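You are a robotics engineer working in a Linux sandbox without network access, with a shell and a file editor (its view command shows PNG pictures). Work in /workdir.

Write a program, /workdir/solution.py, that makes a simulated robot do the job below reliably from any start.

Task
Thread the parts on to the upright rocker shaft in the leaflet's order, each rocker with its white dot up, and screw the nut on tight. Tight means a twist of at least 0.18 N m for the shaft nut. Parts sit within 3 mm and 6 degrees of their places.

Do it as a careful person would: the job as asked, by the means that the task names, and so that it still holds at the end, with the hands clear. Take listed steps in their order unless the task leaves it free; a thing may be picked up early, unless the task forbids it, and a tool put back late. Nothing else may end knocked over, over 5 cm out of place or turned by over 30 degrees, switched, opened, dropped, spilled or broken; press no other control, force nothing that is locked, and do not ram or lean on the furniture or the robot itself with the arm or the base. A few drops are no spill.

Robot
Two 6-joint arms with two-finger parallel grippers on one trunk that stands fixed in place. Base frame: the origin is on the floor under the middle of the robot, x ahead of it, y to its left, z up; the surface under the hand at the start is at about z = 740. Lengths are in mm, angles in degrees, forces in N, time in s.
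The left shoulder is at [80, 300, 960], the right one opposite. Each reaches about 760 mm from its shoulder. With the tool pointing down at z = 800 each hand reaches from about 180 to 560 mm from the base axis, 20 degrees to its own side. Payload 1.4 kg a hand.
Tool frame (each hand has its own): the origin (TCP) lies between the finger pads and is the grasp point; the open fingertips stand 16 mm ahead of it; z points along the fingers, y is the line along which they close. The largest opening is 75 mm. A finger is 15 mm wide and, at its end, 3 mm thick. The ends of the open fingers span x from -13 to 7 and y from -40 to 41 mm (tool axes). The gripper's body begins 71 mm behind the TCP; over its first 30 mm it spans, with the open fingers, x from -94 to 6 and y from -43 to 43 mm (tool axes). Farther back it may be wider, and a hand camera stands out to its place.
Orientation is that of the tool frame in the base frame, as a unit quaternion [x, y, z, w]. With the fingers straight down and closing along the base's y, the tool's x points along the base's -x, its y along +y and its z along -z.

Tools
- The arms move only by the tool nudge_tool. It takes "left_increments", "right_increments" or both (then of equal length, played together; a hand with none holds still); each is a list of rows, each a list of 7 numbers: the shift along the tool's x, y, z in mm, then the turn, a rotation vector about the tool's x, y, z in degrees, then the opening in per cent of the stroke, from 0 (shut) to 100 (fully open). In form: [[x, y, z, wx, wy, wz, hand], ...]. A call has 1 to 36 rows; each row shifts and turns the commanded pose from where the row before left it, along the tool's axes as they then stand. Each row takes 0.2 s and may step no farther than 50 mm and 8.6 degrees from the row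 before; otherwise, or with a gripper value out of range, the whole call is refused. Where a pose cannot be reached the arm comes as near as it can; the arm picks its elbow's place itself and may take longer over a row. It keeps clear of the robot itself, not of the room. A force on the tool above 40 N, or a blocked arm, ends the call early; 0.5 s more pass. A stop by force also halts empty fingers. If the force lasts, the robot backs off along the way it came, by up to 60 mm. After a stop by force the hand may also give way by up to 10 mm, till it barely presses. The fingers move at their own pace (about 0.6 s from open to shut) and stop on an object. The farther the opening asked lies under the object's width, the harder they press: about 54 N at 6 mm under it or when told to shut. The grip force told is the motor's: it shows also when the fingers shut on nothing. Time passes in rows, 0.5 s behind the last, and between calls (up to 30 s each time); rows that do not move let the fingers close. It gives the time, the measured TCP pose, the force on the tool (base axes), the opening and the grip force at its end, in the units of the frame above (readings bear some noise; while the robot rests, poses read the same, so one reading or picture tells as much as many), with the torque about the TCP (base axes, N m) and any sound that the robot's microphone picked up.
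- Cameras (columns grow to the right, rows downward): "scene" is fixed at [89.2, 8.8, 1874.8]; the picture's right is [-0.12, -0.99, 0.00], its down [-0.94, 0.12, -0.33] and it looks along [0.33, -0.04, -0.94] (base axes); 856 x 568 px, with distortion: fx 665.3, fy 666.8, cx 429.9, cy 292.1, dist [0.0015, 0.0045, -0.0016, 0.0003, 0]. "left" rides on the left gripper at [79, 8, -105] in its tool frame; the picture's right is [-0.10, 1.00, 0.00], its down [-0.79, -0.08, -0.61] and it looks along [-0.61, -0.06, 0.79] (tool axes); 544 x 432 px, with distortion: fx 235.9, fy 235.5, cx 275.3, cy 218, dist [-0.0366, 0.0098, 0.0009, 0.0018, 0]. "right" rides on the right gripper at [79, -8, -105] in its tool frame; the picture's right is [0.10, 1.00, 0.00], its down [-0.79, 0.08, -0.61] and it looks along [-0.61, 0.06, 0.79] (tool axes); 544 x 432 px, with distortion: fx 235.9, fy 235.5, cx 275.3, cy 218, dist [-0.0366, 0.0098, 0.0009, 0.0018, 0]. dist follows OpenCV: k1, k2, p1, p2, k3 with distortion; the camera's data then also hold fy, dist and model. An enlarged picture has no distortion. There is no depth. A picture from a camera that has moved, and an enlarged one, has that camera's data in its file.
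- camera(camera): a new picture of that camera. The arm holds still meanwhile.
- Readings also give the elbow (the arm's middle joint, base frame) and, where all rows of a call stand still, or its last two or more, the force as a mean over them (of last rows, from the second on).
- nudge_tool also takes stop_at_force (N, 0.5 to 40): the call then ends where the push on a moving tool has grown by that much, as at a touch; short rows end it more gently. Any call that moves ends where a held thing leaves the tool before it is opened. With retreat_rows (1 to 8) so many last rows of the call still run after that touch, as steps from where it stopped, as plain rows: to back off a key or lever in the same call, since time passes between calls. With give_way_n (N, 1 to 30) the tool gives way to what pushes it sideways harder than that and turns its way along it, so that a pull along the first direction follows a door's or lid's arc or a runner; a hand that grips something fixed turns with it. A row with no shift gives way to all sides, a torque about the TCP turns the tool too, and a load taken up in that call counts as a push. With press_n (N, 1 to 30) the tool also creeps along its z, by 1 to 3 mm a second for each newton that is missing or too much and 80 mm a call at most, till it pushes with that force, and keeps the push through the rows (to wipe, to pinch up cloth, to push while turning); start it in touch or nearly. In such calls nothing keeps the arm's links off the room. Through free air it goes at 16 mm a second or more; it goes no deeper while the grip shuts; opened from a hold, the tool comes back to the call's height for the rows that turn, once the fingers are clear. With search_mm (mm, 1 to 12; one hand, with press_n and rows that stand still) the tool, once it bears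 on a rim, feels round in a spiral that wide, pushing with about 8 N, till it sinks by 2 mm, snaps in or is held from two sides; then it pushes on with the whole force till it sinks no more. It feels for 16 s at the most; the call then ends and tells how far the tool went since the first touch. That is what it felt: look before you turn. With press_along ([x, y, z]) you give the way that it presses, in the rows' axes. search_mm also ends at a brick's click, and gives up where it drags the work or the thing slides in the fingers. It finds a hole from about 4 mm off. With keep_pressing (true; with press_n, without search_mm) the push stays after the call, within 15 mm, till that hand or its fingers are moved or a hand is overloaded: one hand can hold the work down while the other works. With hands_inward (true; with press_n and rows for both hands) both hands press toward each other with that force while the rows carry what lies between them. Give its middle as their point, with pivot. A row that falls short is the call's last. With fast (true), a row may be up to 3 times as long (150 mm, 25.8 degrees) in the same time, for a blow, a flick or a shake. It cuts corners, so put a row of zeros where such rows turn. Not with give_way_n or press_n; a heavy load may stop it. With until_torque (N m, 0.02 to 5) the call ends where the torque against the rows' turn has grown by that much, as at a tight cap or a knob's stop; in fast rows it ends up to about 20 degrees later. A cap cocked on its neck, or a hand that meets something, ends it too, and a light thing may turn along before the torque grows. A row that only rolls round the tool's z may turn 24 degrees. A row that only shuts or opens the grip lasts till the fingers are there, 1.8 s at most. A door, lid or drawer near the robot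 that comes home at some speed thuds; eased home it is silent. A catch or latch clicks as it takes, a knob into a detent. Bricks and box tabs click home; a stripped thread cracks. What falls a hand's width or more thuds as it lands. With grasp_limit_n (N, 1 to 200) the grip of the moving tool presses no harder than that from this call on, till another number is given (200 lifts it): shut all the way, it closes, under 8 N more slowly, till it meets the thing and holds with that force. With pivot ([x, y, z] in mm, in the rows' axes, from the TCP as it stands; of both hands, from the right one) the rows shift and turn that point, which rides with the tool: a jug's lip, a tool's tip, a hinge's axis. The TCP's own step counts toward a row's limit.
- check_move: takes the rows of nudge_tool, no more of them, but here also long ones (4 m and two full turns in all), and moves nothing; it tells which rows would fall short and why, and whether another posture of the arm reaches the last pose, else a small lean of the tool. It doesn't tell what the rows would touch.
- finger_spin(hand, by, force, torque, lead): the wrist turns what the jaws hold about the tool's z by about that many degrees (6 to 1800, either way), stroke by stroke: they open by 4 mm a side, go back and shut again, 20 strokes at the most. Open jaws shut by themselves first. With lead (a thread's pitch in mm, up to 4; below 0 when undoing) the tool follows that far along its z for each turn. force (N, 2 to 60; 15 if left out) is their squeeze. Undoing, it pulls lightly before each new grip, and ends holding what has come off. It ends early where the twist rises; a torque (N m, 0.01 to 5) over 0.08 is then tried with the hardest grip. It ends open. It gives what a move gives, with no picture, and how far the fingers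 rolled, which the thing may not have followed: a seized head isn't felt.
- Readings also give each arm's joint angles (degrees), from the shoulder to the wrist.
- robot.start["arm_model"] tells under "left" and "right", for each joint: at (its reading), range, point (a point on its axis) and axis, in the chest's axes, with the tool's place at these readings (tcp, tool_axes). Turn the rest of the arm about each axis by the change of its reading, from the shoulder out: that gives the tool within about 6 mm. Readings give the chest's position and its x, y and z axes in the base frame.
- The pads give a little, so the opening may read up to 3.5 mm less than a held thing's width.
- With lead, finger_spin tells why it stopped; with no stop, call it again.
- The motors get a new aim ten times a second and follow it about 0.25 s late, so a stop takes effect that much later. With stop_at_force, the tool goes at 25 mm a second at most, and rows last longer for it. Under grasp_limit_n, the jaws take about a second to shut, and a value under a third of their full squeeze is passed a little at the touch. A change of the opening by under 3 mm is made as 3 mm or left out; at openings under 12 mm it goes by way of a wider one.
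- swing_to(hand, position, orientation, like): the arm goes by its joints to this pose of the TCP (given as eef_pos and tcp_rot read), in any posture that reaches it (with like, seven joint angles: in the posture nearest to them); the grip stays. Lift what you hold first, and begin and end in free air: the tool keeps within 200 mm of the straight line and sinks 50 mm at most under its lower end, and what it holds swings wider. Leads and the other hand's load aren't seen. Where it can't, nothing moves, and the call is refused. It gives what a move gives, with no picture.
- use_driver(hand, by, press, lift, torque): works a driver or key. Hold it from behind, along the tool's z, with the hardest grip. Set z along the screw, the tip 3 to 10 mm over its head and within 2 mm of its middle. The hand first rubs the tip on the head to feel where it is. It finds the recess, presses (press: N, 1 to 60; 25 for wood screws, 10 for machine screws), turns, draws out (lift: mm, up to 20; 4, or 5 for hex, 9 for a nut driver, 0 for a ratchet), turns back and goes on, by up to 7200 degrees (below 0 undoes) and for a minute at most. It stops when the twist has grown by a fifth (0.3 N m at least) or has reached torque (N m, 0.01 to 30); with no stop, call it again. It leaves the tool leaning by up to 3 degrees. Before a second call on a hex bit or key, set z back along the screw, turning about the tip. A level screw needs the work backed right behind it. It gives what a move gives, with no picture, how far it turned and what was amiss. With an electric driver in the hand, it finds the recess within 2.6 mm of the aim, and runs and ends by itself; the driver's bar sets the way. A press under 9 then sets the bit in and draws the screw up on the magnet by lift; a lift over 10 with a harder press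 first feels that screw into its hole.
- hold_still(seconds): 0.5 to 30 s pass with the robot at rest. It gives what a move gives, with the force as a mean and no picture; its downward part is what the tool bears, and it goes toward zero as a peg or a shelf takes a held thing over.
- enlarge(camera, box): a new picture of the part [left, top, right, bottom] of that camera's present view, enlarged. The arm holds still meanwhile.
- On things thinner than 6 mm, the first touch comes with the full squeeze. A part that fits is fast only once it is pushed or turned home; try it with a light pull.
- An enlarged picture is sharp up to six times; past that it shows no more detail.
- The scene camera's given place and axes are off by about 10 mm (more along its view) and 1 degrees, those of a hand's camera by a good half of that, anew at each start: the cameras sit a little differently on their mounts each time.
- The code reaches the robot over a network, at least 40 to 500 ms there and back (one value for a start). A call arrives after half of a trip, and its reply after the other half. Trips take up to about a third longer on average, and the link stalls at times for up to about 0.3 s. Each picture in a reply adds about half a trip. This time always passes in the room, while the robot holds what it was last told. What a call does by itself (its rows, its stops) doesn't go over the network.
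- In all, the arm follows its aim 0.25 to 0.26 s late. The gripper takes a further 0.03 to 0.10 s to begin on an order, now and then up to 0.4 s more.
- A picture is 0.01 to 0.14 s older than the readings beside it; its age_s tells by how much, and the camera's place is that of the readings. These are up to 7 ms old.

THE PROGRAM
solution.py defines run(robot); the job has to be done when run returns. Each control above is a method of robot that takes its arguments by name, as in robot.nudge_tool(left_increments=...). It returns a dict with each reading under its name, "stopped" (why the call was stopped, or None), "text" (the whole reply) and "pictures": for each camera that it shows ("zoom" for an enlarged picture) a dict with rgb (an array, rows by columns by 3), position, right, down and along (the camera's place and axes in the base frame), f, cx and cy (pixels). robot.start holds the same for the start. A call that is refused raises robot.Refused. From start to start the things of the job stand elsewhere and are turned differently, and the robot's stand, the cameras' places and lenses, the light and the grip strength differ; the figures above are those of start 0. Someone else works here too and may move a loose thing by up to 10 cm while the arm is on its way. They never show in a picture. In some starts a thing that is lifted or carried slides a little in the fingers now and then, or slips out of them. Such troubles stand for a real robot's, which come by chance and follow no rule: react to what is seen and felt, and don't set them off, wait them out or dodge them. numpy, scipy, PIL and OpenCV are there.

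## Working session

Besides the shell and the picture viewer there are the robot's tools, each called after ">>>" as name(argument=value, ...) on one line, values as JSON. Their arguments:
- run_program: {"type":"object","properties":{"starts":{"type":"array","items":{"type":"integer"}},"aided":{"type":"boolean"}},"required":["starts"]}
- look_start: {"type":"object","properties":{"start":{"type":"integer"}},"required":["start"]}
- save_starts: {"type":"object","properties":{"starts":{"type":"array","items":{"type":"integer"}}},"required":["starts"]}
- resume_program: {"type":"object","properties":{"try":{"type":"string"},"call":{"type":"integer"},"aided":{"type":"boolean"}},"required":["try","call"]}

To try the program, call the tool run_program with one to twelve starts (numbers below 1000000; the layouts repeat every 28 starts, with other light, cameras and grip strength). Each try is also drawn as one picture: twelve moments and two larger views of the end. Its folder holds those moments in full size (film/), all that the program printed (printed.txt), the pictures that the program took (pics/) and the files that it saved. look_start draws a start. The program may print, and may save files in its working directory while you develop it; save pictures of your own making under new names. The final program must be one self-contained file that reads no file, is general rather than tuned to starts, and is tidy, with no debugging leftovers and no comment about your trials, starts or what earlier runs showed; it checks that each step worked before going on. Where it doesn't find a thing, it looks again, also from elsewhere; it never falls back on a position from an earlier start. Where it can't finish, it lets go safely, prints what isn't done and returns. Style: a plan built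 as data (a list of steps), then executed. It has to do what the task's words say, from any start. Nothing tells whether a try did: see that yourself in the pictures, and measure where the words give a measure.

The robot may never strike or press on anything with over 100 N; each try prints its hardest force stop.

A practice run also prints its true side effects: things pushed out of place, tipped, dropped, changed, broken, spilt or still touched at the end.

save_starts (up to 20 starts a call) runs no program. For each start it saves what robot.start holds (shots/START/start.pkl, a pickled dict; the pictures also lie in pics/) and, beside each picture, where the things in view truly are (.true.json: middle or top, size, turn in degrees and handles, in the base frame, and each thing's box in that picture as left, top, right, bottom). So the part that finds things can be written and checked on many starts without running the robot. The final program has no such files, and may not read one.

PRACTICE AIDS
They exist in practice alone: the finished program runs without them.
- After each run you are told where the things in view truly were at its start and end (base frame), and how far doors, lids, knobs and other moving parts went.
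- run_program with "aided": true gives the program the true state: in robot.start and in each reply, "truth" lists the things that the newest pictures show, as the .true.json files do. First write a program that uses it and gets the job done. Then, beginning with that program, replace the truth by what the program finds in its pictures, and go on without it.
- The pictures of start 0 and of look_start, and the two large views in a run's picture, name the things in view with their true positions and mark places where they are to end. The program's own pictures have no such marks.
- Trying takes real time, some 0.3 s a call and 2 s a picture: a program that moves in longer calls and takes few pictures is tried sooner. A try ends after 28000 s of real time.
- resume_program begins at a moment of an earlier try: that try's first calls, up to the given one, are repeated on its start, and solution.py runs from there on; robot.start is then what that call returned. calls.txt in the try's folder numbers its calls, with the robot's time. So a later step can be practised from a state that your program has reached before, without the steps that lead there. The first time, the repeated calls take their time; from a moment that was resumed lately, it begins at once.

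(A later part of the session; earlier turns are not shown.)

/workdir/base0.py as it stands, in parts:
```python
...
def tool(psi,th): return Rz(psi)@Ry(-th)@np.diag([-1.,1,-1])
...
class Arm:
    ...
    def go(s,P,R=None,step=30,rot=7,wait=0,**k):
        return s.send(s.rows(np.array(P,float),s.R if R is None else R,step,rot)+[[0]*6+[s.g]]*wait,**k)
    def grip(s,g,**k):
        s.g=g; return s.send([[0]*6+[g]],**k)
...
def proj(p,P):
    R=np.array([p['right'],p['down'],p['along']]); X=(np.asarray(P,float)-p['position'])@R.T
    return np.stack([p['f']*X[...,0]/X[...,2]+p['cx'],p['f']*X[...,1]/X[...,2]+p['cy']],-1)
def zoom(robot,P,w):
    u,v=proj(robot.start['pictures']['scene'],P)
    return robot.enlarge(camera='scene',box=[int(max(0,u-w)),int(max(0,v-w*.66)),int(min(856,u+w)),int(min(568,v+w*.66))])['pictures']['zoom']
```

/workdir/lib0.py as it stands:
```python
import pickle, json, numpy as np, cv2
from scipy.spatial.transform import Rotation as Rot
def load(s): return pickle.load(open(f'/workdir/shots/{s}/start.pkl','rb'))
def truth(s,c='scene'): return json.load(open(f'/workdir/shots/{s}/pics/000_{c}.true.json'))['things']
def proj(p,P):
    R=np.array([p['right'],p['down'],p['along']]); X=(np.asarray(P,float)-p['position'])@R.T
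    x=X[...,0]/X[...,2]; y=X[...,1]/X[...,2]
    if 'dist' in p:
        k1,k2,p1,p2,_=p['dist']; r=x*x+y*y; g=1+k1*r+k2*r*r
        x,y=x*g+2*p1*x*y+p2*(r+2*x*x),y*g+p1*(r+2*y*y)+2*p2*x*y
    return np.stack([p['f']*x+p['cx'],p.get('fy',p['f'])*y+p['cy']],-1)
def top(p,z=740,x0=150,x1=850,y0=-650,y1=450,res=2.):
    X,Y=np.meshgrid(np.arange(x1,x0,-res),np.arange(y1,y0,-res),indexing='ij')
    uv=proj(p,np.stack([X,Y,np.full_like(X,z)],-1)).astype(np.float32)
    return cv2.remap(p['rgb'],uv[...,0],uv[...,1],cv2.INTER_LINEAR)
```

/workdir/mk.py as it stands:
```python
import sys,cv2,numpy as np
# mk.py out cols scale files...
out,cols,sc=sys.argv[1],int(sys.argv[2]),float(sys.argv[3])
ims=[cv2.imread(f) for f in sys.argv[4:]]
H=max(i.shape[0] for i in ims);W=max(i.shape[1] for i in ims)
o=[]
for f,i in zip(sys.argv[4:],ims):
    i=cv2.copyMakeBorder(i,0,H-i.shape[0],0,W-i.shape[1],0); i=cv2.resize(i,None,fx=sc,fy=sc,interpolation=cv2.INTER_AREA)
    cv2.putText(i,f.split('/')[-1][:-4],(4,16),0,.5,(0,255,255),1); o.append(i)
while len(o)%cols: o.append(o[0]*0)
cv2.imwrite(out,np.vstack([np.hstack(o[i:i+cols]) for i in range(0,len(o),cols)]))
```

View /workdir/view/a.png

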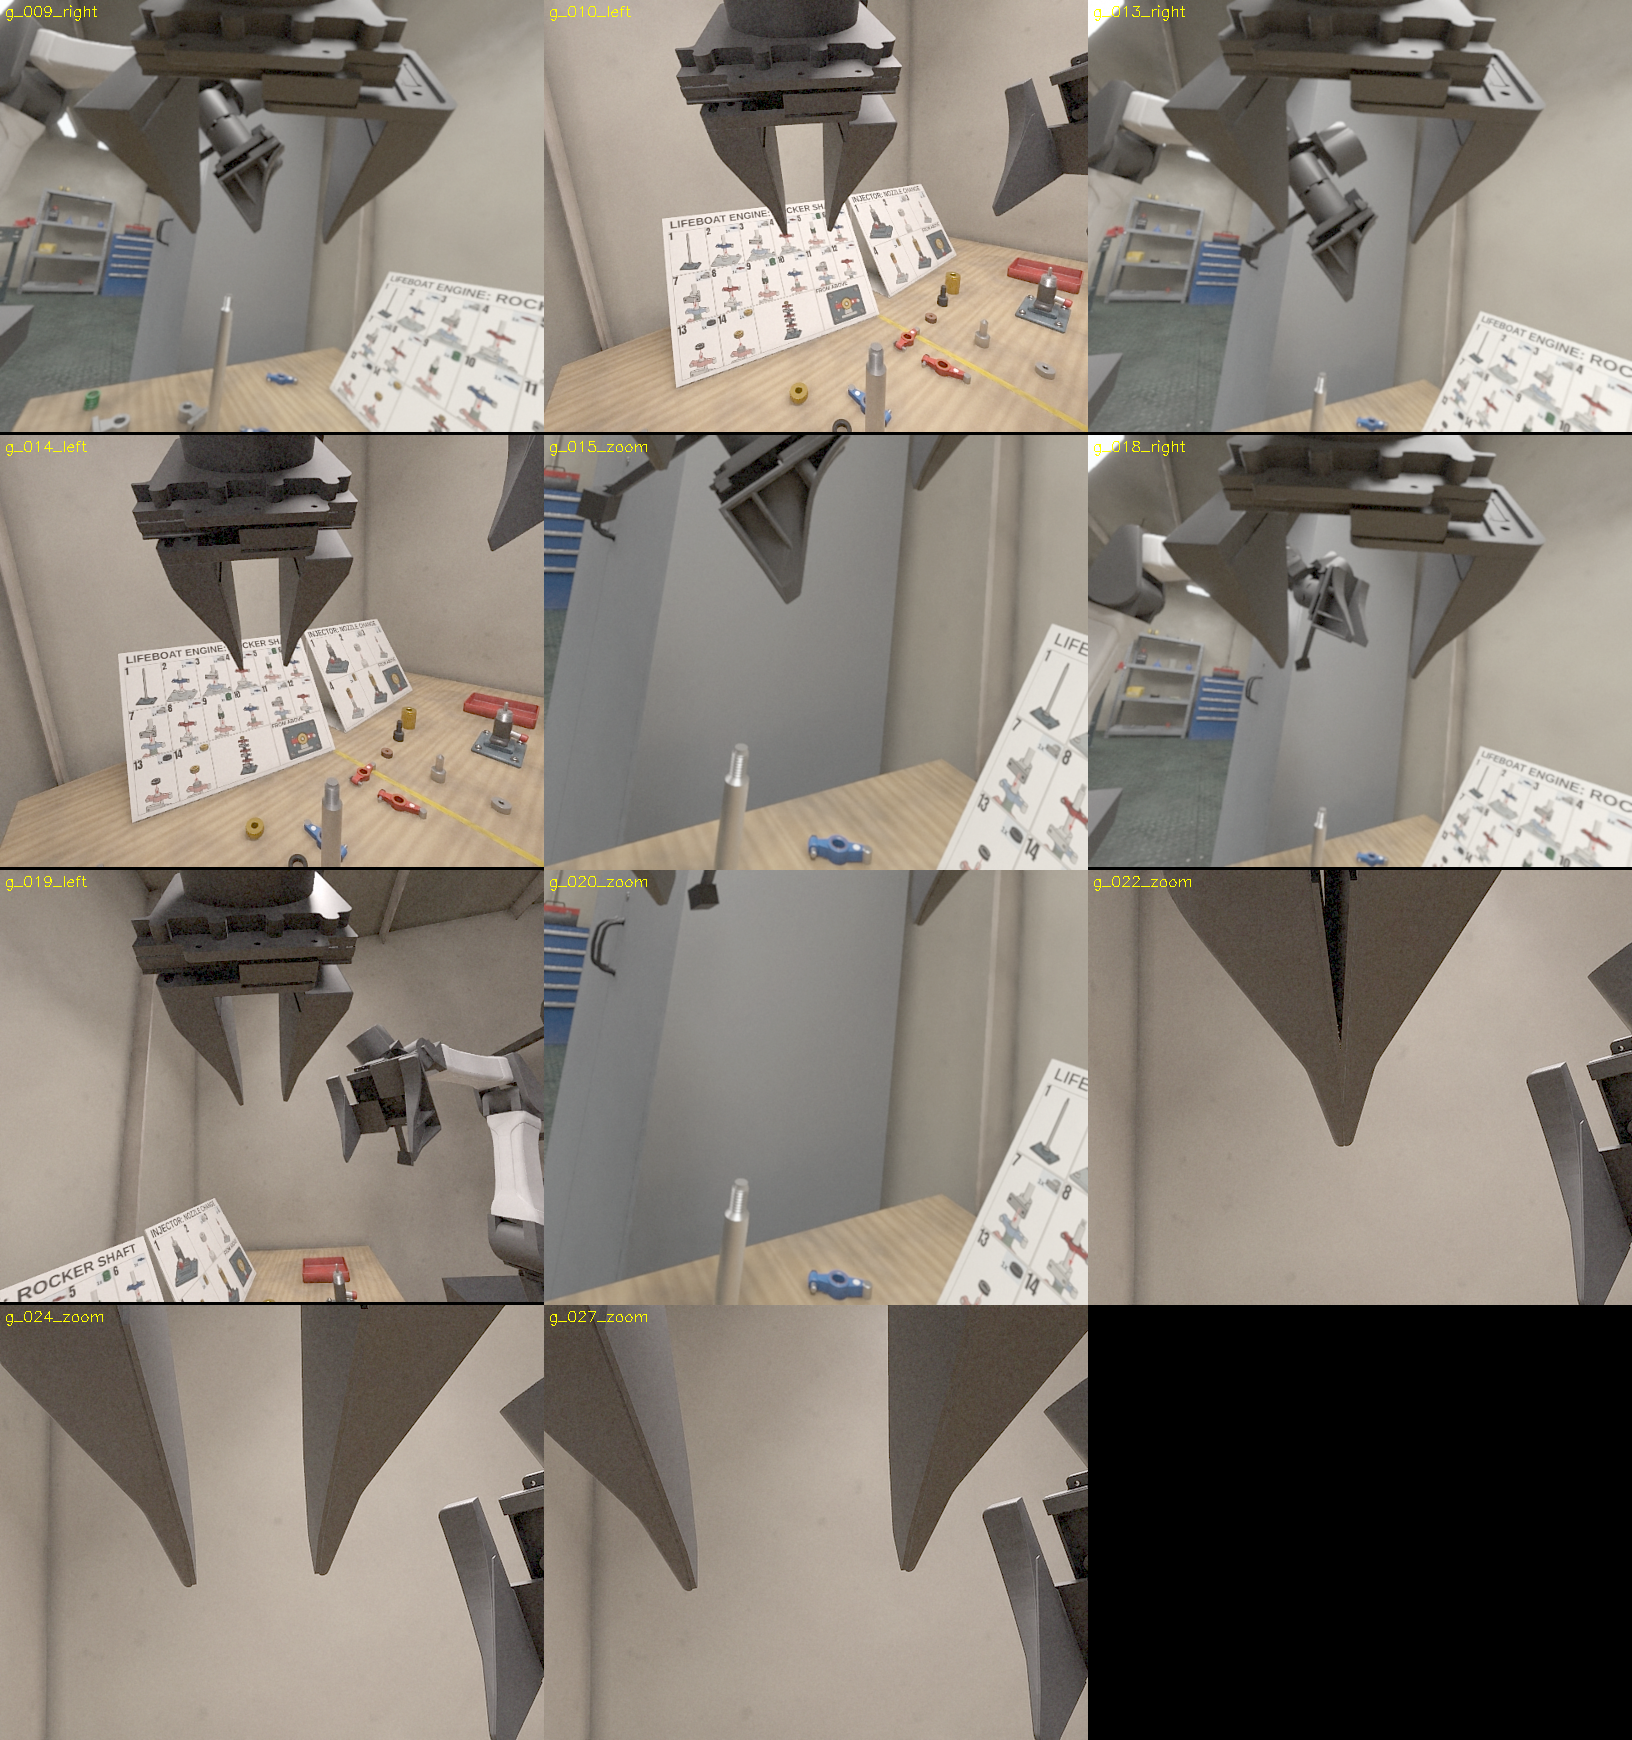

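```bash
cd /workdir
cat > exp.py <<'E'
def hz(robot,cam,box): return robot.enlarge(camera=cam,box=box)['pictures']['zoom']
def campic(arm,h):
    y=8 if h=='left' else -8
    c=np.array([79,y,-105.]); al=-c/np.linalg.norm(c); ri=np.array([-y/79,1,0]); ri/=np.linalg.norm(ri); dn=np.cross(al,ri)
    return dict(position=arm.p+arm.r@c,right=arm.r@ri,down=arm.r@dn,along=arm.r@al,f=235.9,cx=275.3,cy=218)
def hzoom(robot,arm,P,w):
    u,v=proj(campic(arm,arm.h),P); u=np.clip(u,w,544-w); v=np.clip(v,w*.8,432-w*.8)
    return hz(robot,arm.h,[int(u-w),int(v-w*.8),int(u+w),int(v+w*.8)])
def run(robot):
    a=Arm(robot,'right'); b=Arm(robot,'left'); out=[]
    a.go([300,-480,930],tool(-35,0)); b.go([300,450,930],tool(30,0))
    T=robot.camera(camera='scene')['truth']
    for t in T:
        if t['name'].split()[-1] in('rocker','pedestal','spring','collar','nut'):
            out.append((t,zoom(robot,t['centre'],60)))
    out.append(({'name':'plate'},zoom(robot,[400,50,800],90)))
    pickle.dump(out,open('scene.pkl','wb')); out=[]
    def shot(arm,name,P,w):
        p=hzoom(robot,arm,P,w); out.append((name,P,p,arm.last)); 
    a.go([400,-214,840],tool(13,30)); shot(a,'red',[454,-214,747],70)
    a.go([440,-214,800],tool(70,30)); shot(a,'red',[454,-214,747],70)
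    a.go([296,-109,840],tool(50,20)); a.go([296,-109,790],tool(50,35)); shot(a,'ped',[296,-109,747],70)
    a.go([296,-109,850]); a.go([500,-68,850],tool(70,30));a.go([500,-68,790]); shot(a,'blue',[500,-68,747],70); shot(a,'collar',[500,-15,747],45); 
    a.go([560,-20,790],tool(40,35));shot(a,'nut',[579,0,747],45)
    a.go([500,-100,850],tool(40,30)); a.go([309,36,850],tool(50,30)); a.go([309,36,795]); shot(a,'spring',[309,36,750],45); shot(a,'plate',[400,50,750],90)
    a.go([309,0,900]); a.go([309,0,1010],tool(45,40)); a.go([390,40,1010]); shot(a,'top',[400,50,955],45); shot(a,'top',[400,50,900],140)
    # finger profile
    a.go([330,-110,1100],tool(57,50)); b.go([380,300,960],tool(0,10)); b.go([380,200,1060],tool(-30,35)); b.grip(30); b.go([400,0,1120],tool(-33,30)); 
    shot(a,'finger',b.p+[-10,0,35],70); out.append(('b',b.p,b.r,b.last))
    pickle.dump(out,open('hand.pkl','wb'))
E
cat base0.py exp.py > solution.py
```

```text
(no output)
```

>>> run_program(starts=[2], aided=true)

```text
start 2: the program ran to its end; ended at 49 s after 47 calls; force stops 1, the hardest at 44 N; side effects: none; picture: runs/007_start2/film.png
truly, at the start (base frame, mm): inlet rocker middle [512.0, 92.0, 747.0], turned 135.0 degrees; shaft pedestal middle [320.0, 188.0, 749.0], turned -82.0 degrees; exhaust rocker middle [274.0, -207.0, 747.0], turned 136.0 degrees; spacer spring middle [309.0, 36.0, 750.0], turned -92.0 degrees; inlet rocker middle [639.0, 214.0, 747.0], turned -34.0 degrees; shaft pedestal middle [296.0, -109.0, 749.0], turned 145.0 degrees; exhaust rocker middle [454.0, -214.0, 747.0], turned -167.0 degrees; spacer spring middle [291.0, 265.0, 750.0], turned -9.0 degrees; inlet rocker middle [500.0, -68.0, 747.0], turned 6.0 degrees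; shaft pedestal middle [429.0, 177.0, 749.0], turned 31.0 degrees; exhaust rocker middle [534.0, -235.0, 747.0], turned -89.0 degrees; end collar middle [500.0, -15.0, 744.0], turned -62.0 degrees; shaft nut middle [579.0, 0.0, 747.0], turned -127.0 degrees; new nozzle middle [435.0, -330.0, 767.0], turned 90.0 degrees; new spacer middle [345.0, -330.0, 746.0], turned 90.0 degrees; rusty spacer middle [535.0, -330.0, 746.0], turned 90.0 degrees
truly, at the end (base frame, mm): inlet rocker middle [512.0, 92.0, 747.0], turned 135.0 degrees; shaft pedestal middle [320.0, 188.0, 749.0], turned -82.0 degrees; exhaust rocker middle [274.0, -207.0, 747.0], turned 136.0 degrees; spacer spring middle [309.0, 36.0, 750.0], turned -92.0 degrees; inlet rocker middle [639.0, 214.0, 747.0], turned -34.0 degrees; exhaust rocker middle [454.0, -214.0, 747.0], turned -167.0 degrees; spacer spring middle [291.0, 265.0, 750.0], turned -9.0 degrees; inlet rocker middle [500.0, -68.0, 747.0], turned 6.0 degrees; shaft pedestal middle [429.0, 177.0, 749.0], turned 31.0 degrees; exhaust rocker middle [534.0, -235.0, 747.0], turned -89.0 degrees; end collar middle [500.0, -15.0, 744.0], turned -62.0 degrees; shaft nut middle [594.0, 90.0, 747.0], turned -124.0 degrees
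truly, parts that move: right spares cupboard door turns from 0 (shut) to 105 (open) degrees: 0 at the start, 0 to 0 on the way, 0 at the end
STOP stopped in row 2 (right hand): the force on the tool passed its limit at 44 N (the readings are from after the stop); the commanded pose is now the measured one
```

```bash
cd /workdir; grep -n . runs/007_start2/calls.txt | sed -n 16,47p | cut -c1-110 | grep -v nudge_tool$ | head -30; ls runs/007_start2; python3 - <<'E'
import pickle,cv2,numpy as np
o=pickle.load(open('runs/007_start2/hand.pkl','rb'))
ims=[]
for n,P,p,l in o[:-1]:
    im=cv2.resize(p['rgb'][::-1,::-1,::-1],(544,432)); ims.append(im)
while len(ims)%4: ims.append(ims[0]*0)
cv2.imwrite('view/a.png',cv2.resize(np.vstack([np.hstack(ims[i:i+4]) for i in range(0,len(ims),4)]),None,fx=.8,fy=.8,interpolation=cv2.INTER_AREA))
E
```

```text
16:16 9.4 s enlarge
17:17 9.8 s enlarge
19:19 13.0 s enlarge
21:21 15.9 s enlarge
24:24 19.9 s enlarge
28:28 24.8 s enlarge
29:29 25.1 s enlarge
31:31 27.3 s enlarge
35:35 33.0 s enlarge
36:36 33.3 s enlarge
40:40 38.4 s enlarge
41:41 38.8 s enlarge
47:47 48.9 s enlarge
calls.txt
film
film.png
hand.pkl
pics
printed.txt
scene.pkl
solution.py
```

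View /workdir/view/a.png

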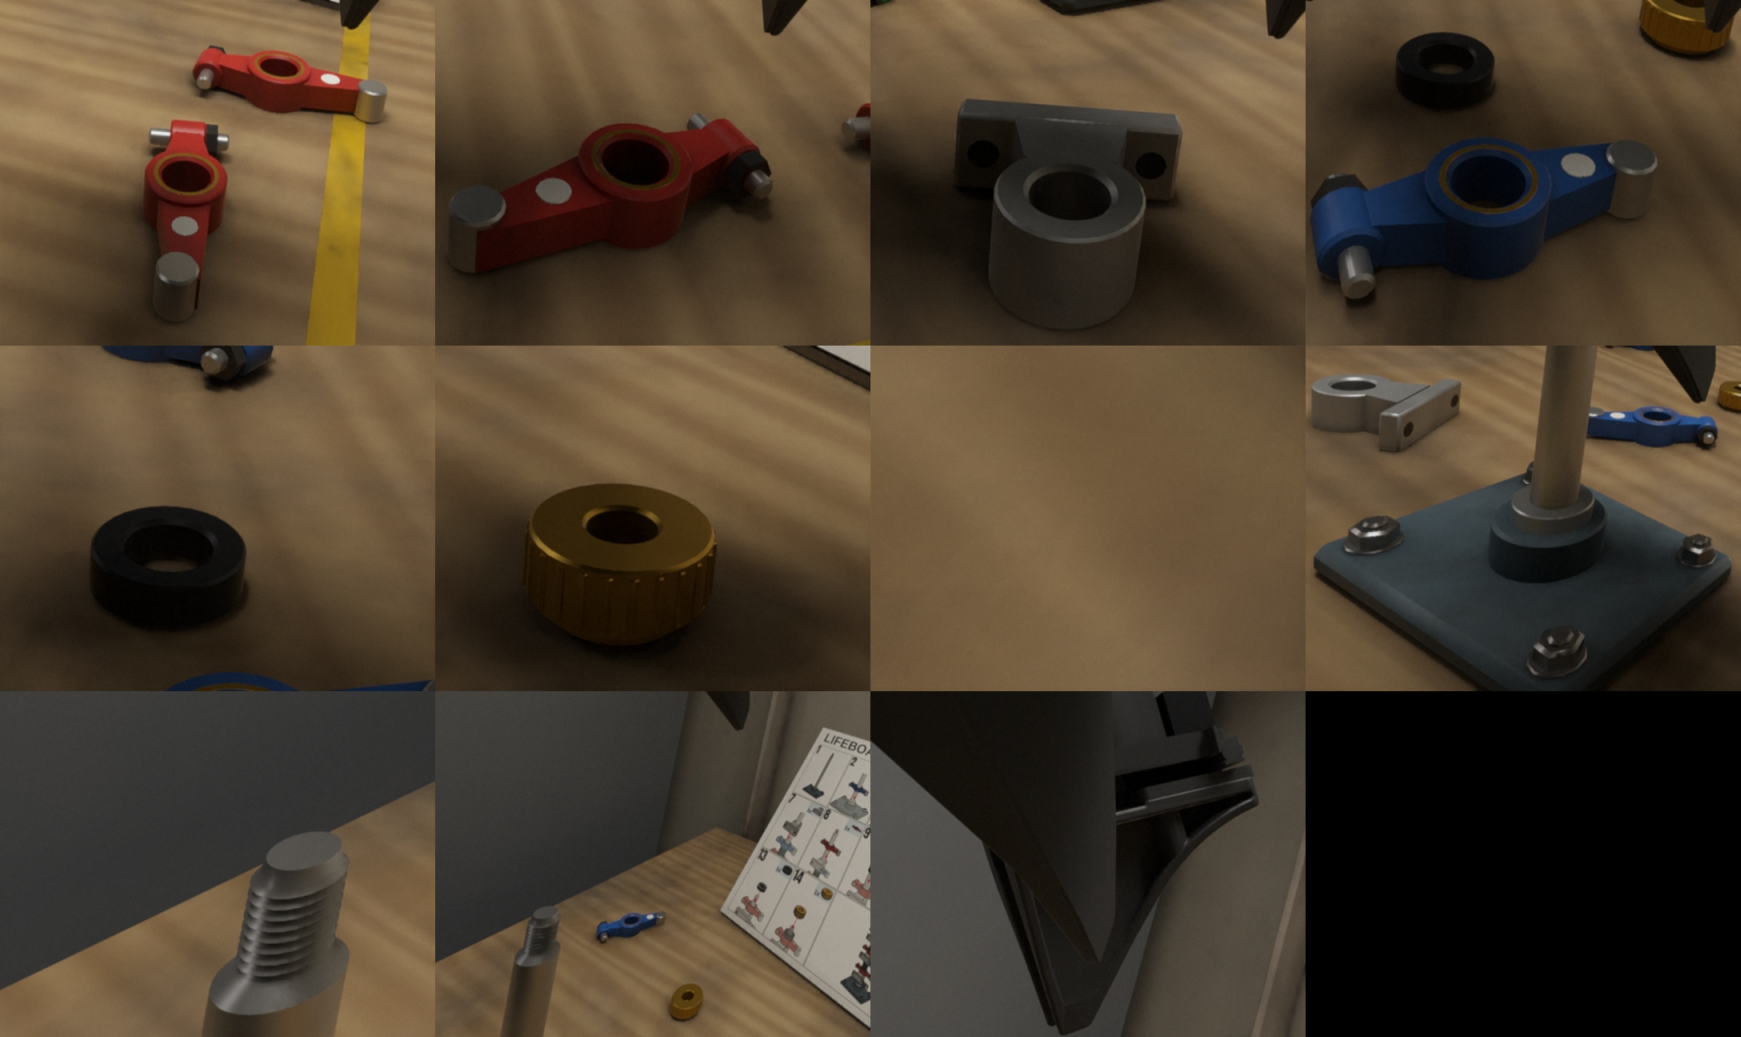

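```bash
cd /workdir; cat > meas.py <<'E'
import pickle,cv2,numpy as np
from lib0 import *
from scipy.optimize import least_squares
o=pickle.load(open('runs/007_start2/scene.pkl','rb'))
def rect(p,c,yaw,z,hw=50,hh=36,k=8):
    X,Y=np.meshgrid(np.arange(-hw*k,hw*k)/k,-np.arange(-hh*k,hh*k)/k)
    a=np.radians(yaw); P=np.stack([c[0]+X*np.cos(a)-Y*np.sin(a),c[1]+X*np.sin(a)+Y*np.cos(a),np.full_like(X,z)],-1)
    uv=proj(p,P).astype(np.float32); return cv2.remap(p['rgb'],uv[...,0],uv[...,1],cv2.INTER_CUBIC)
if __name__=='__main__':
    ims=[]
    for t,p in o[:-1]:
        ims.append(rect(p,t['centre'],t['yaw'],t['foot_top_z'][1],60,60,3)[:,:,::-1])
    while len(ims)%5: ims.append(ims[0]*0)
    cv2.imwrite('view/a.png',np.vstack([np.hstack(ims[i:i+5]) for i in range(0,len(ims),5)]))
E
python3 meas.py
```

```text
(no output)
```

View /workdir/view/a.png

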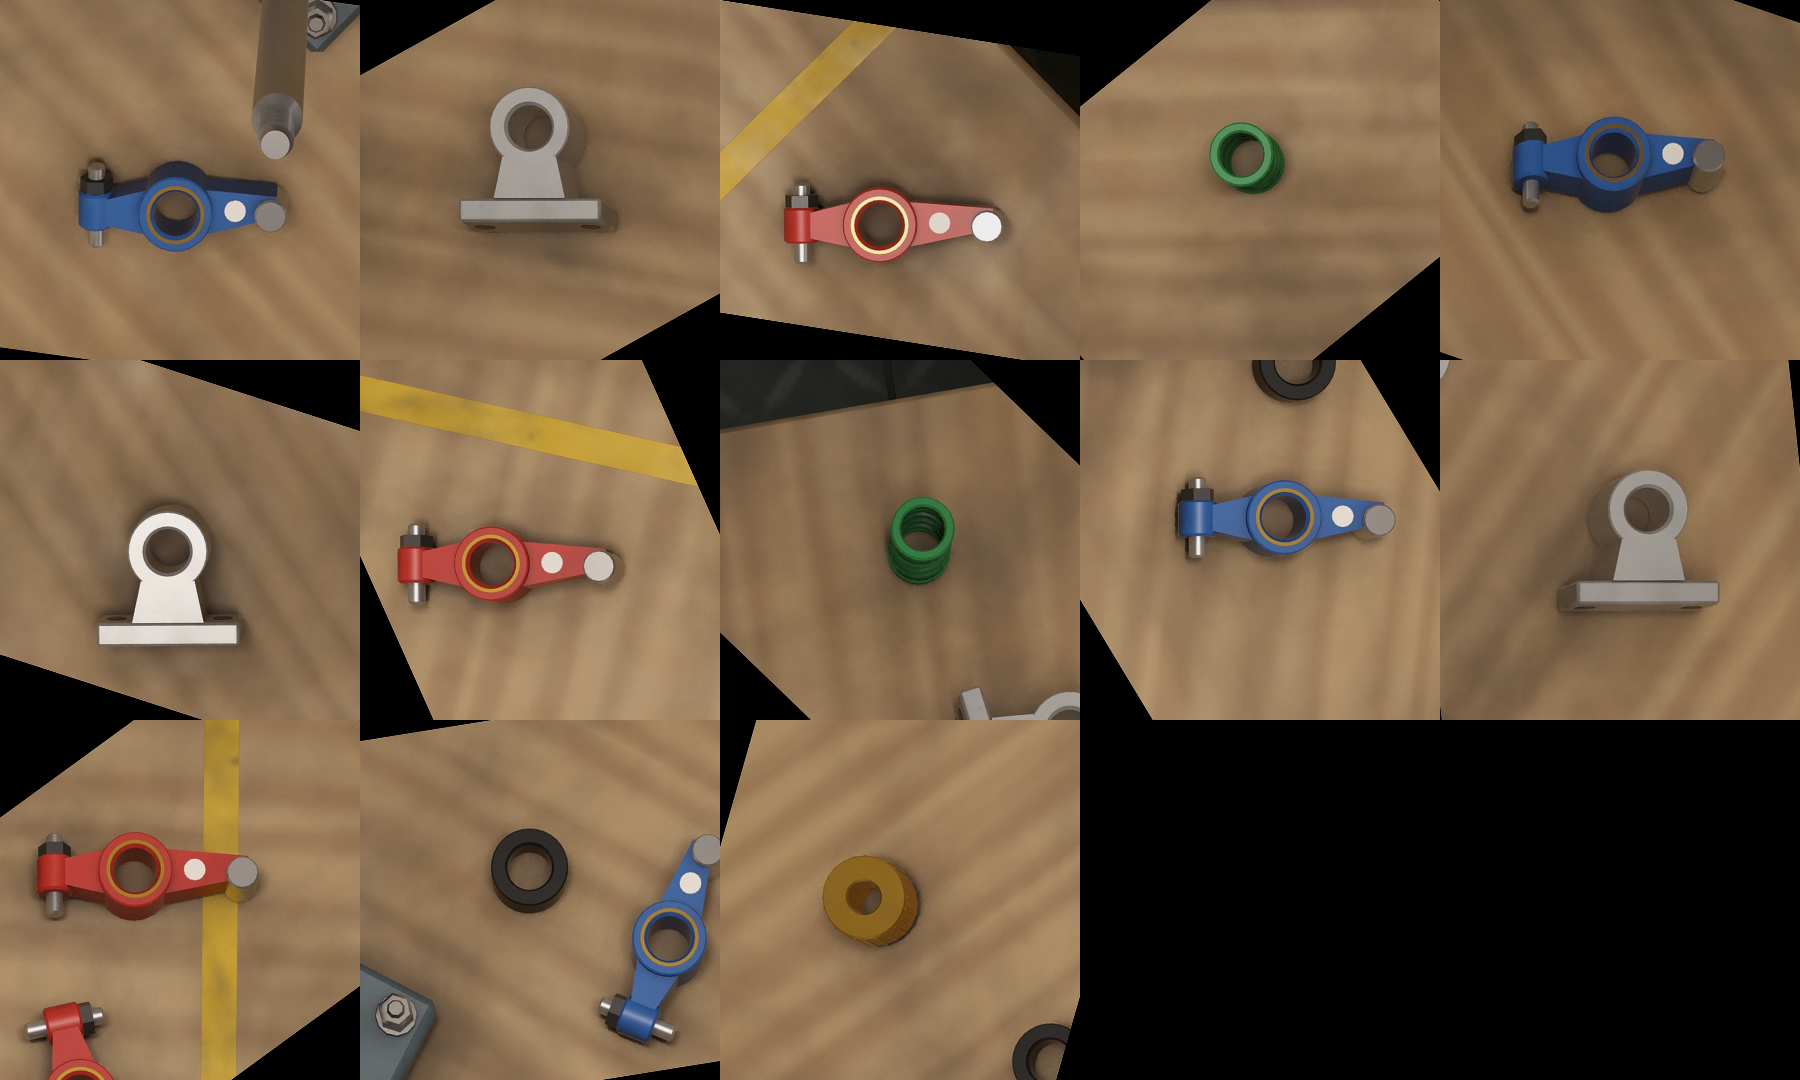

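```bash
cd /workdir; cat > meas2.py <<'E'
from meas import *
ims=[]
def grid(im,hw,hh,k):
    im=np.ascontiguousarray(im[:,:,::-1])
    for x in range(-hw+hw%5,hw,5):
        u=(x+hw)*k; cv2.line(im,(u,0),(u,8),(0,255,255),1); im[::k,u]=(0,255,255) if x%10==0 else (0,140,140)
        if x%10==0: cv2.putText(im,str(x),(u-8,22),0,.4,(0,255,255),1)
    for y in range(-hh+hh%5,hh,5):
        v=(hh-y)*k
        if v<im.shape[0]: im[v,::k]=(0,255,255) if y%10==0 else (0,140,140)
        if y%10==0: cv2.putText(im,str(y),(2,v+4),0,.4,(0,255,255),1)
    return im
for i,(u,v),sh in ((2,(879-720,225),0),(8,(1284-1080,517-360),0),(5,(167,551-360),-10)):
    t,p=o[i]; a=np.radians(t['yaw']); dx,dy=(u-180)/3,(180-v)/3+sh
    c=[t['centre'][0]+dx*np.cos(a)-dy*np.sin(a),t['centre'][1]+dx*np.sin(a)+dy*np.cos(a)]
    ims.append(grid(rect(p,c,t['yaw'],t['foot_top_z'][1],44,26,10),44,26,10))
t,p=o[-1]
ims.append(grid(rect(p,[400,50],-90,748,110,65,4),110,65,4))
cv2.imwrite('view/a.png',np.vstack([np.hstack(ims[:2]),np.hstack(ims[2:])]))
E
python3 meas2.py
```

```text
(no output)
```

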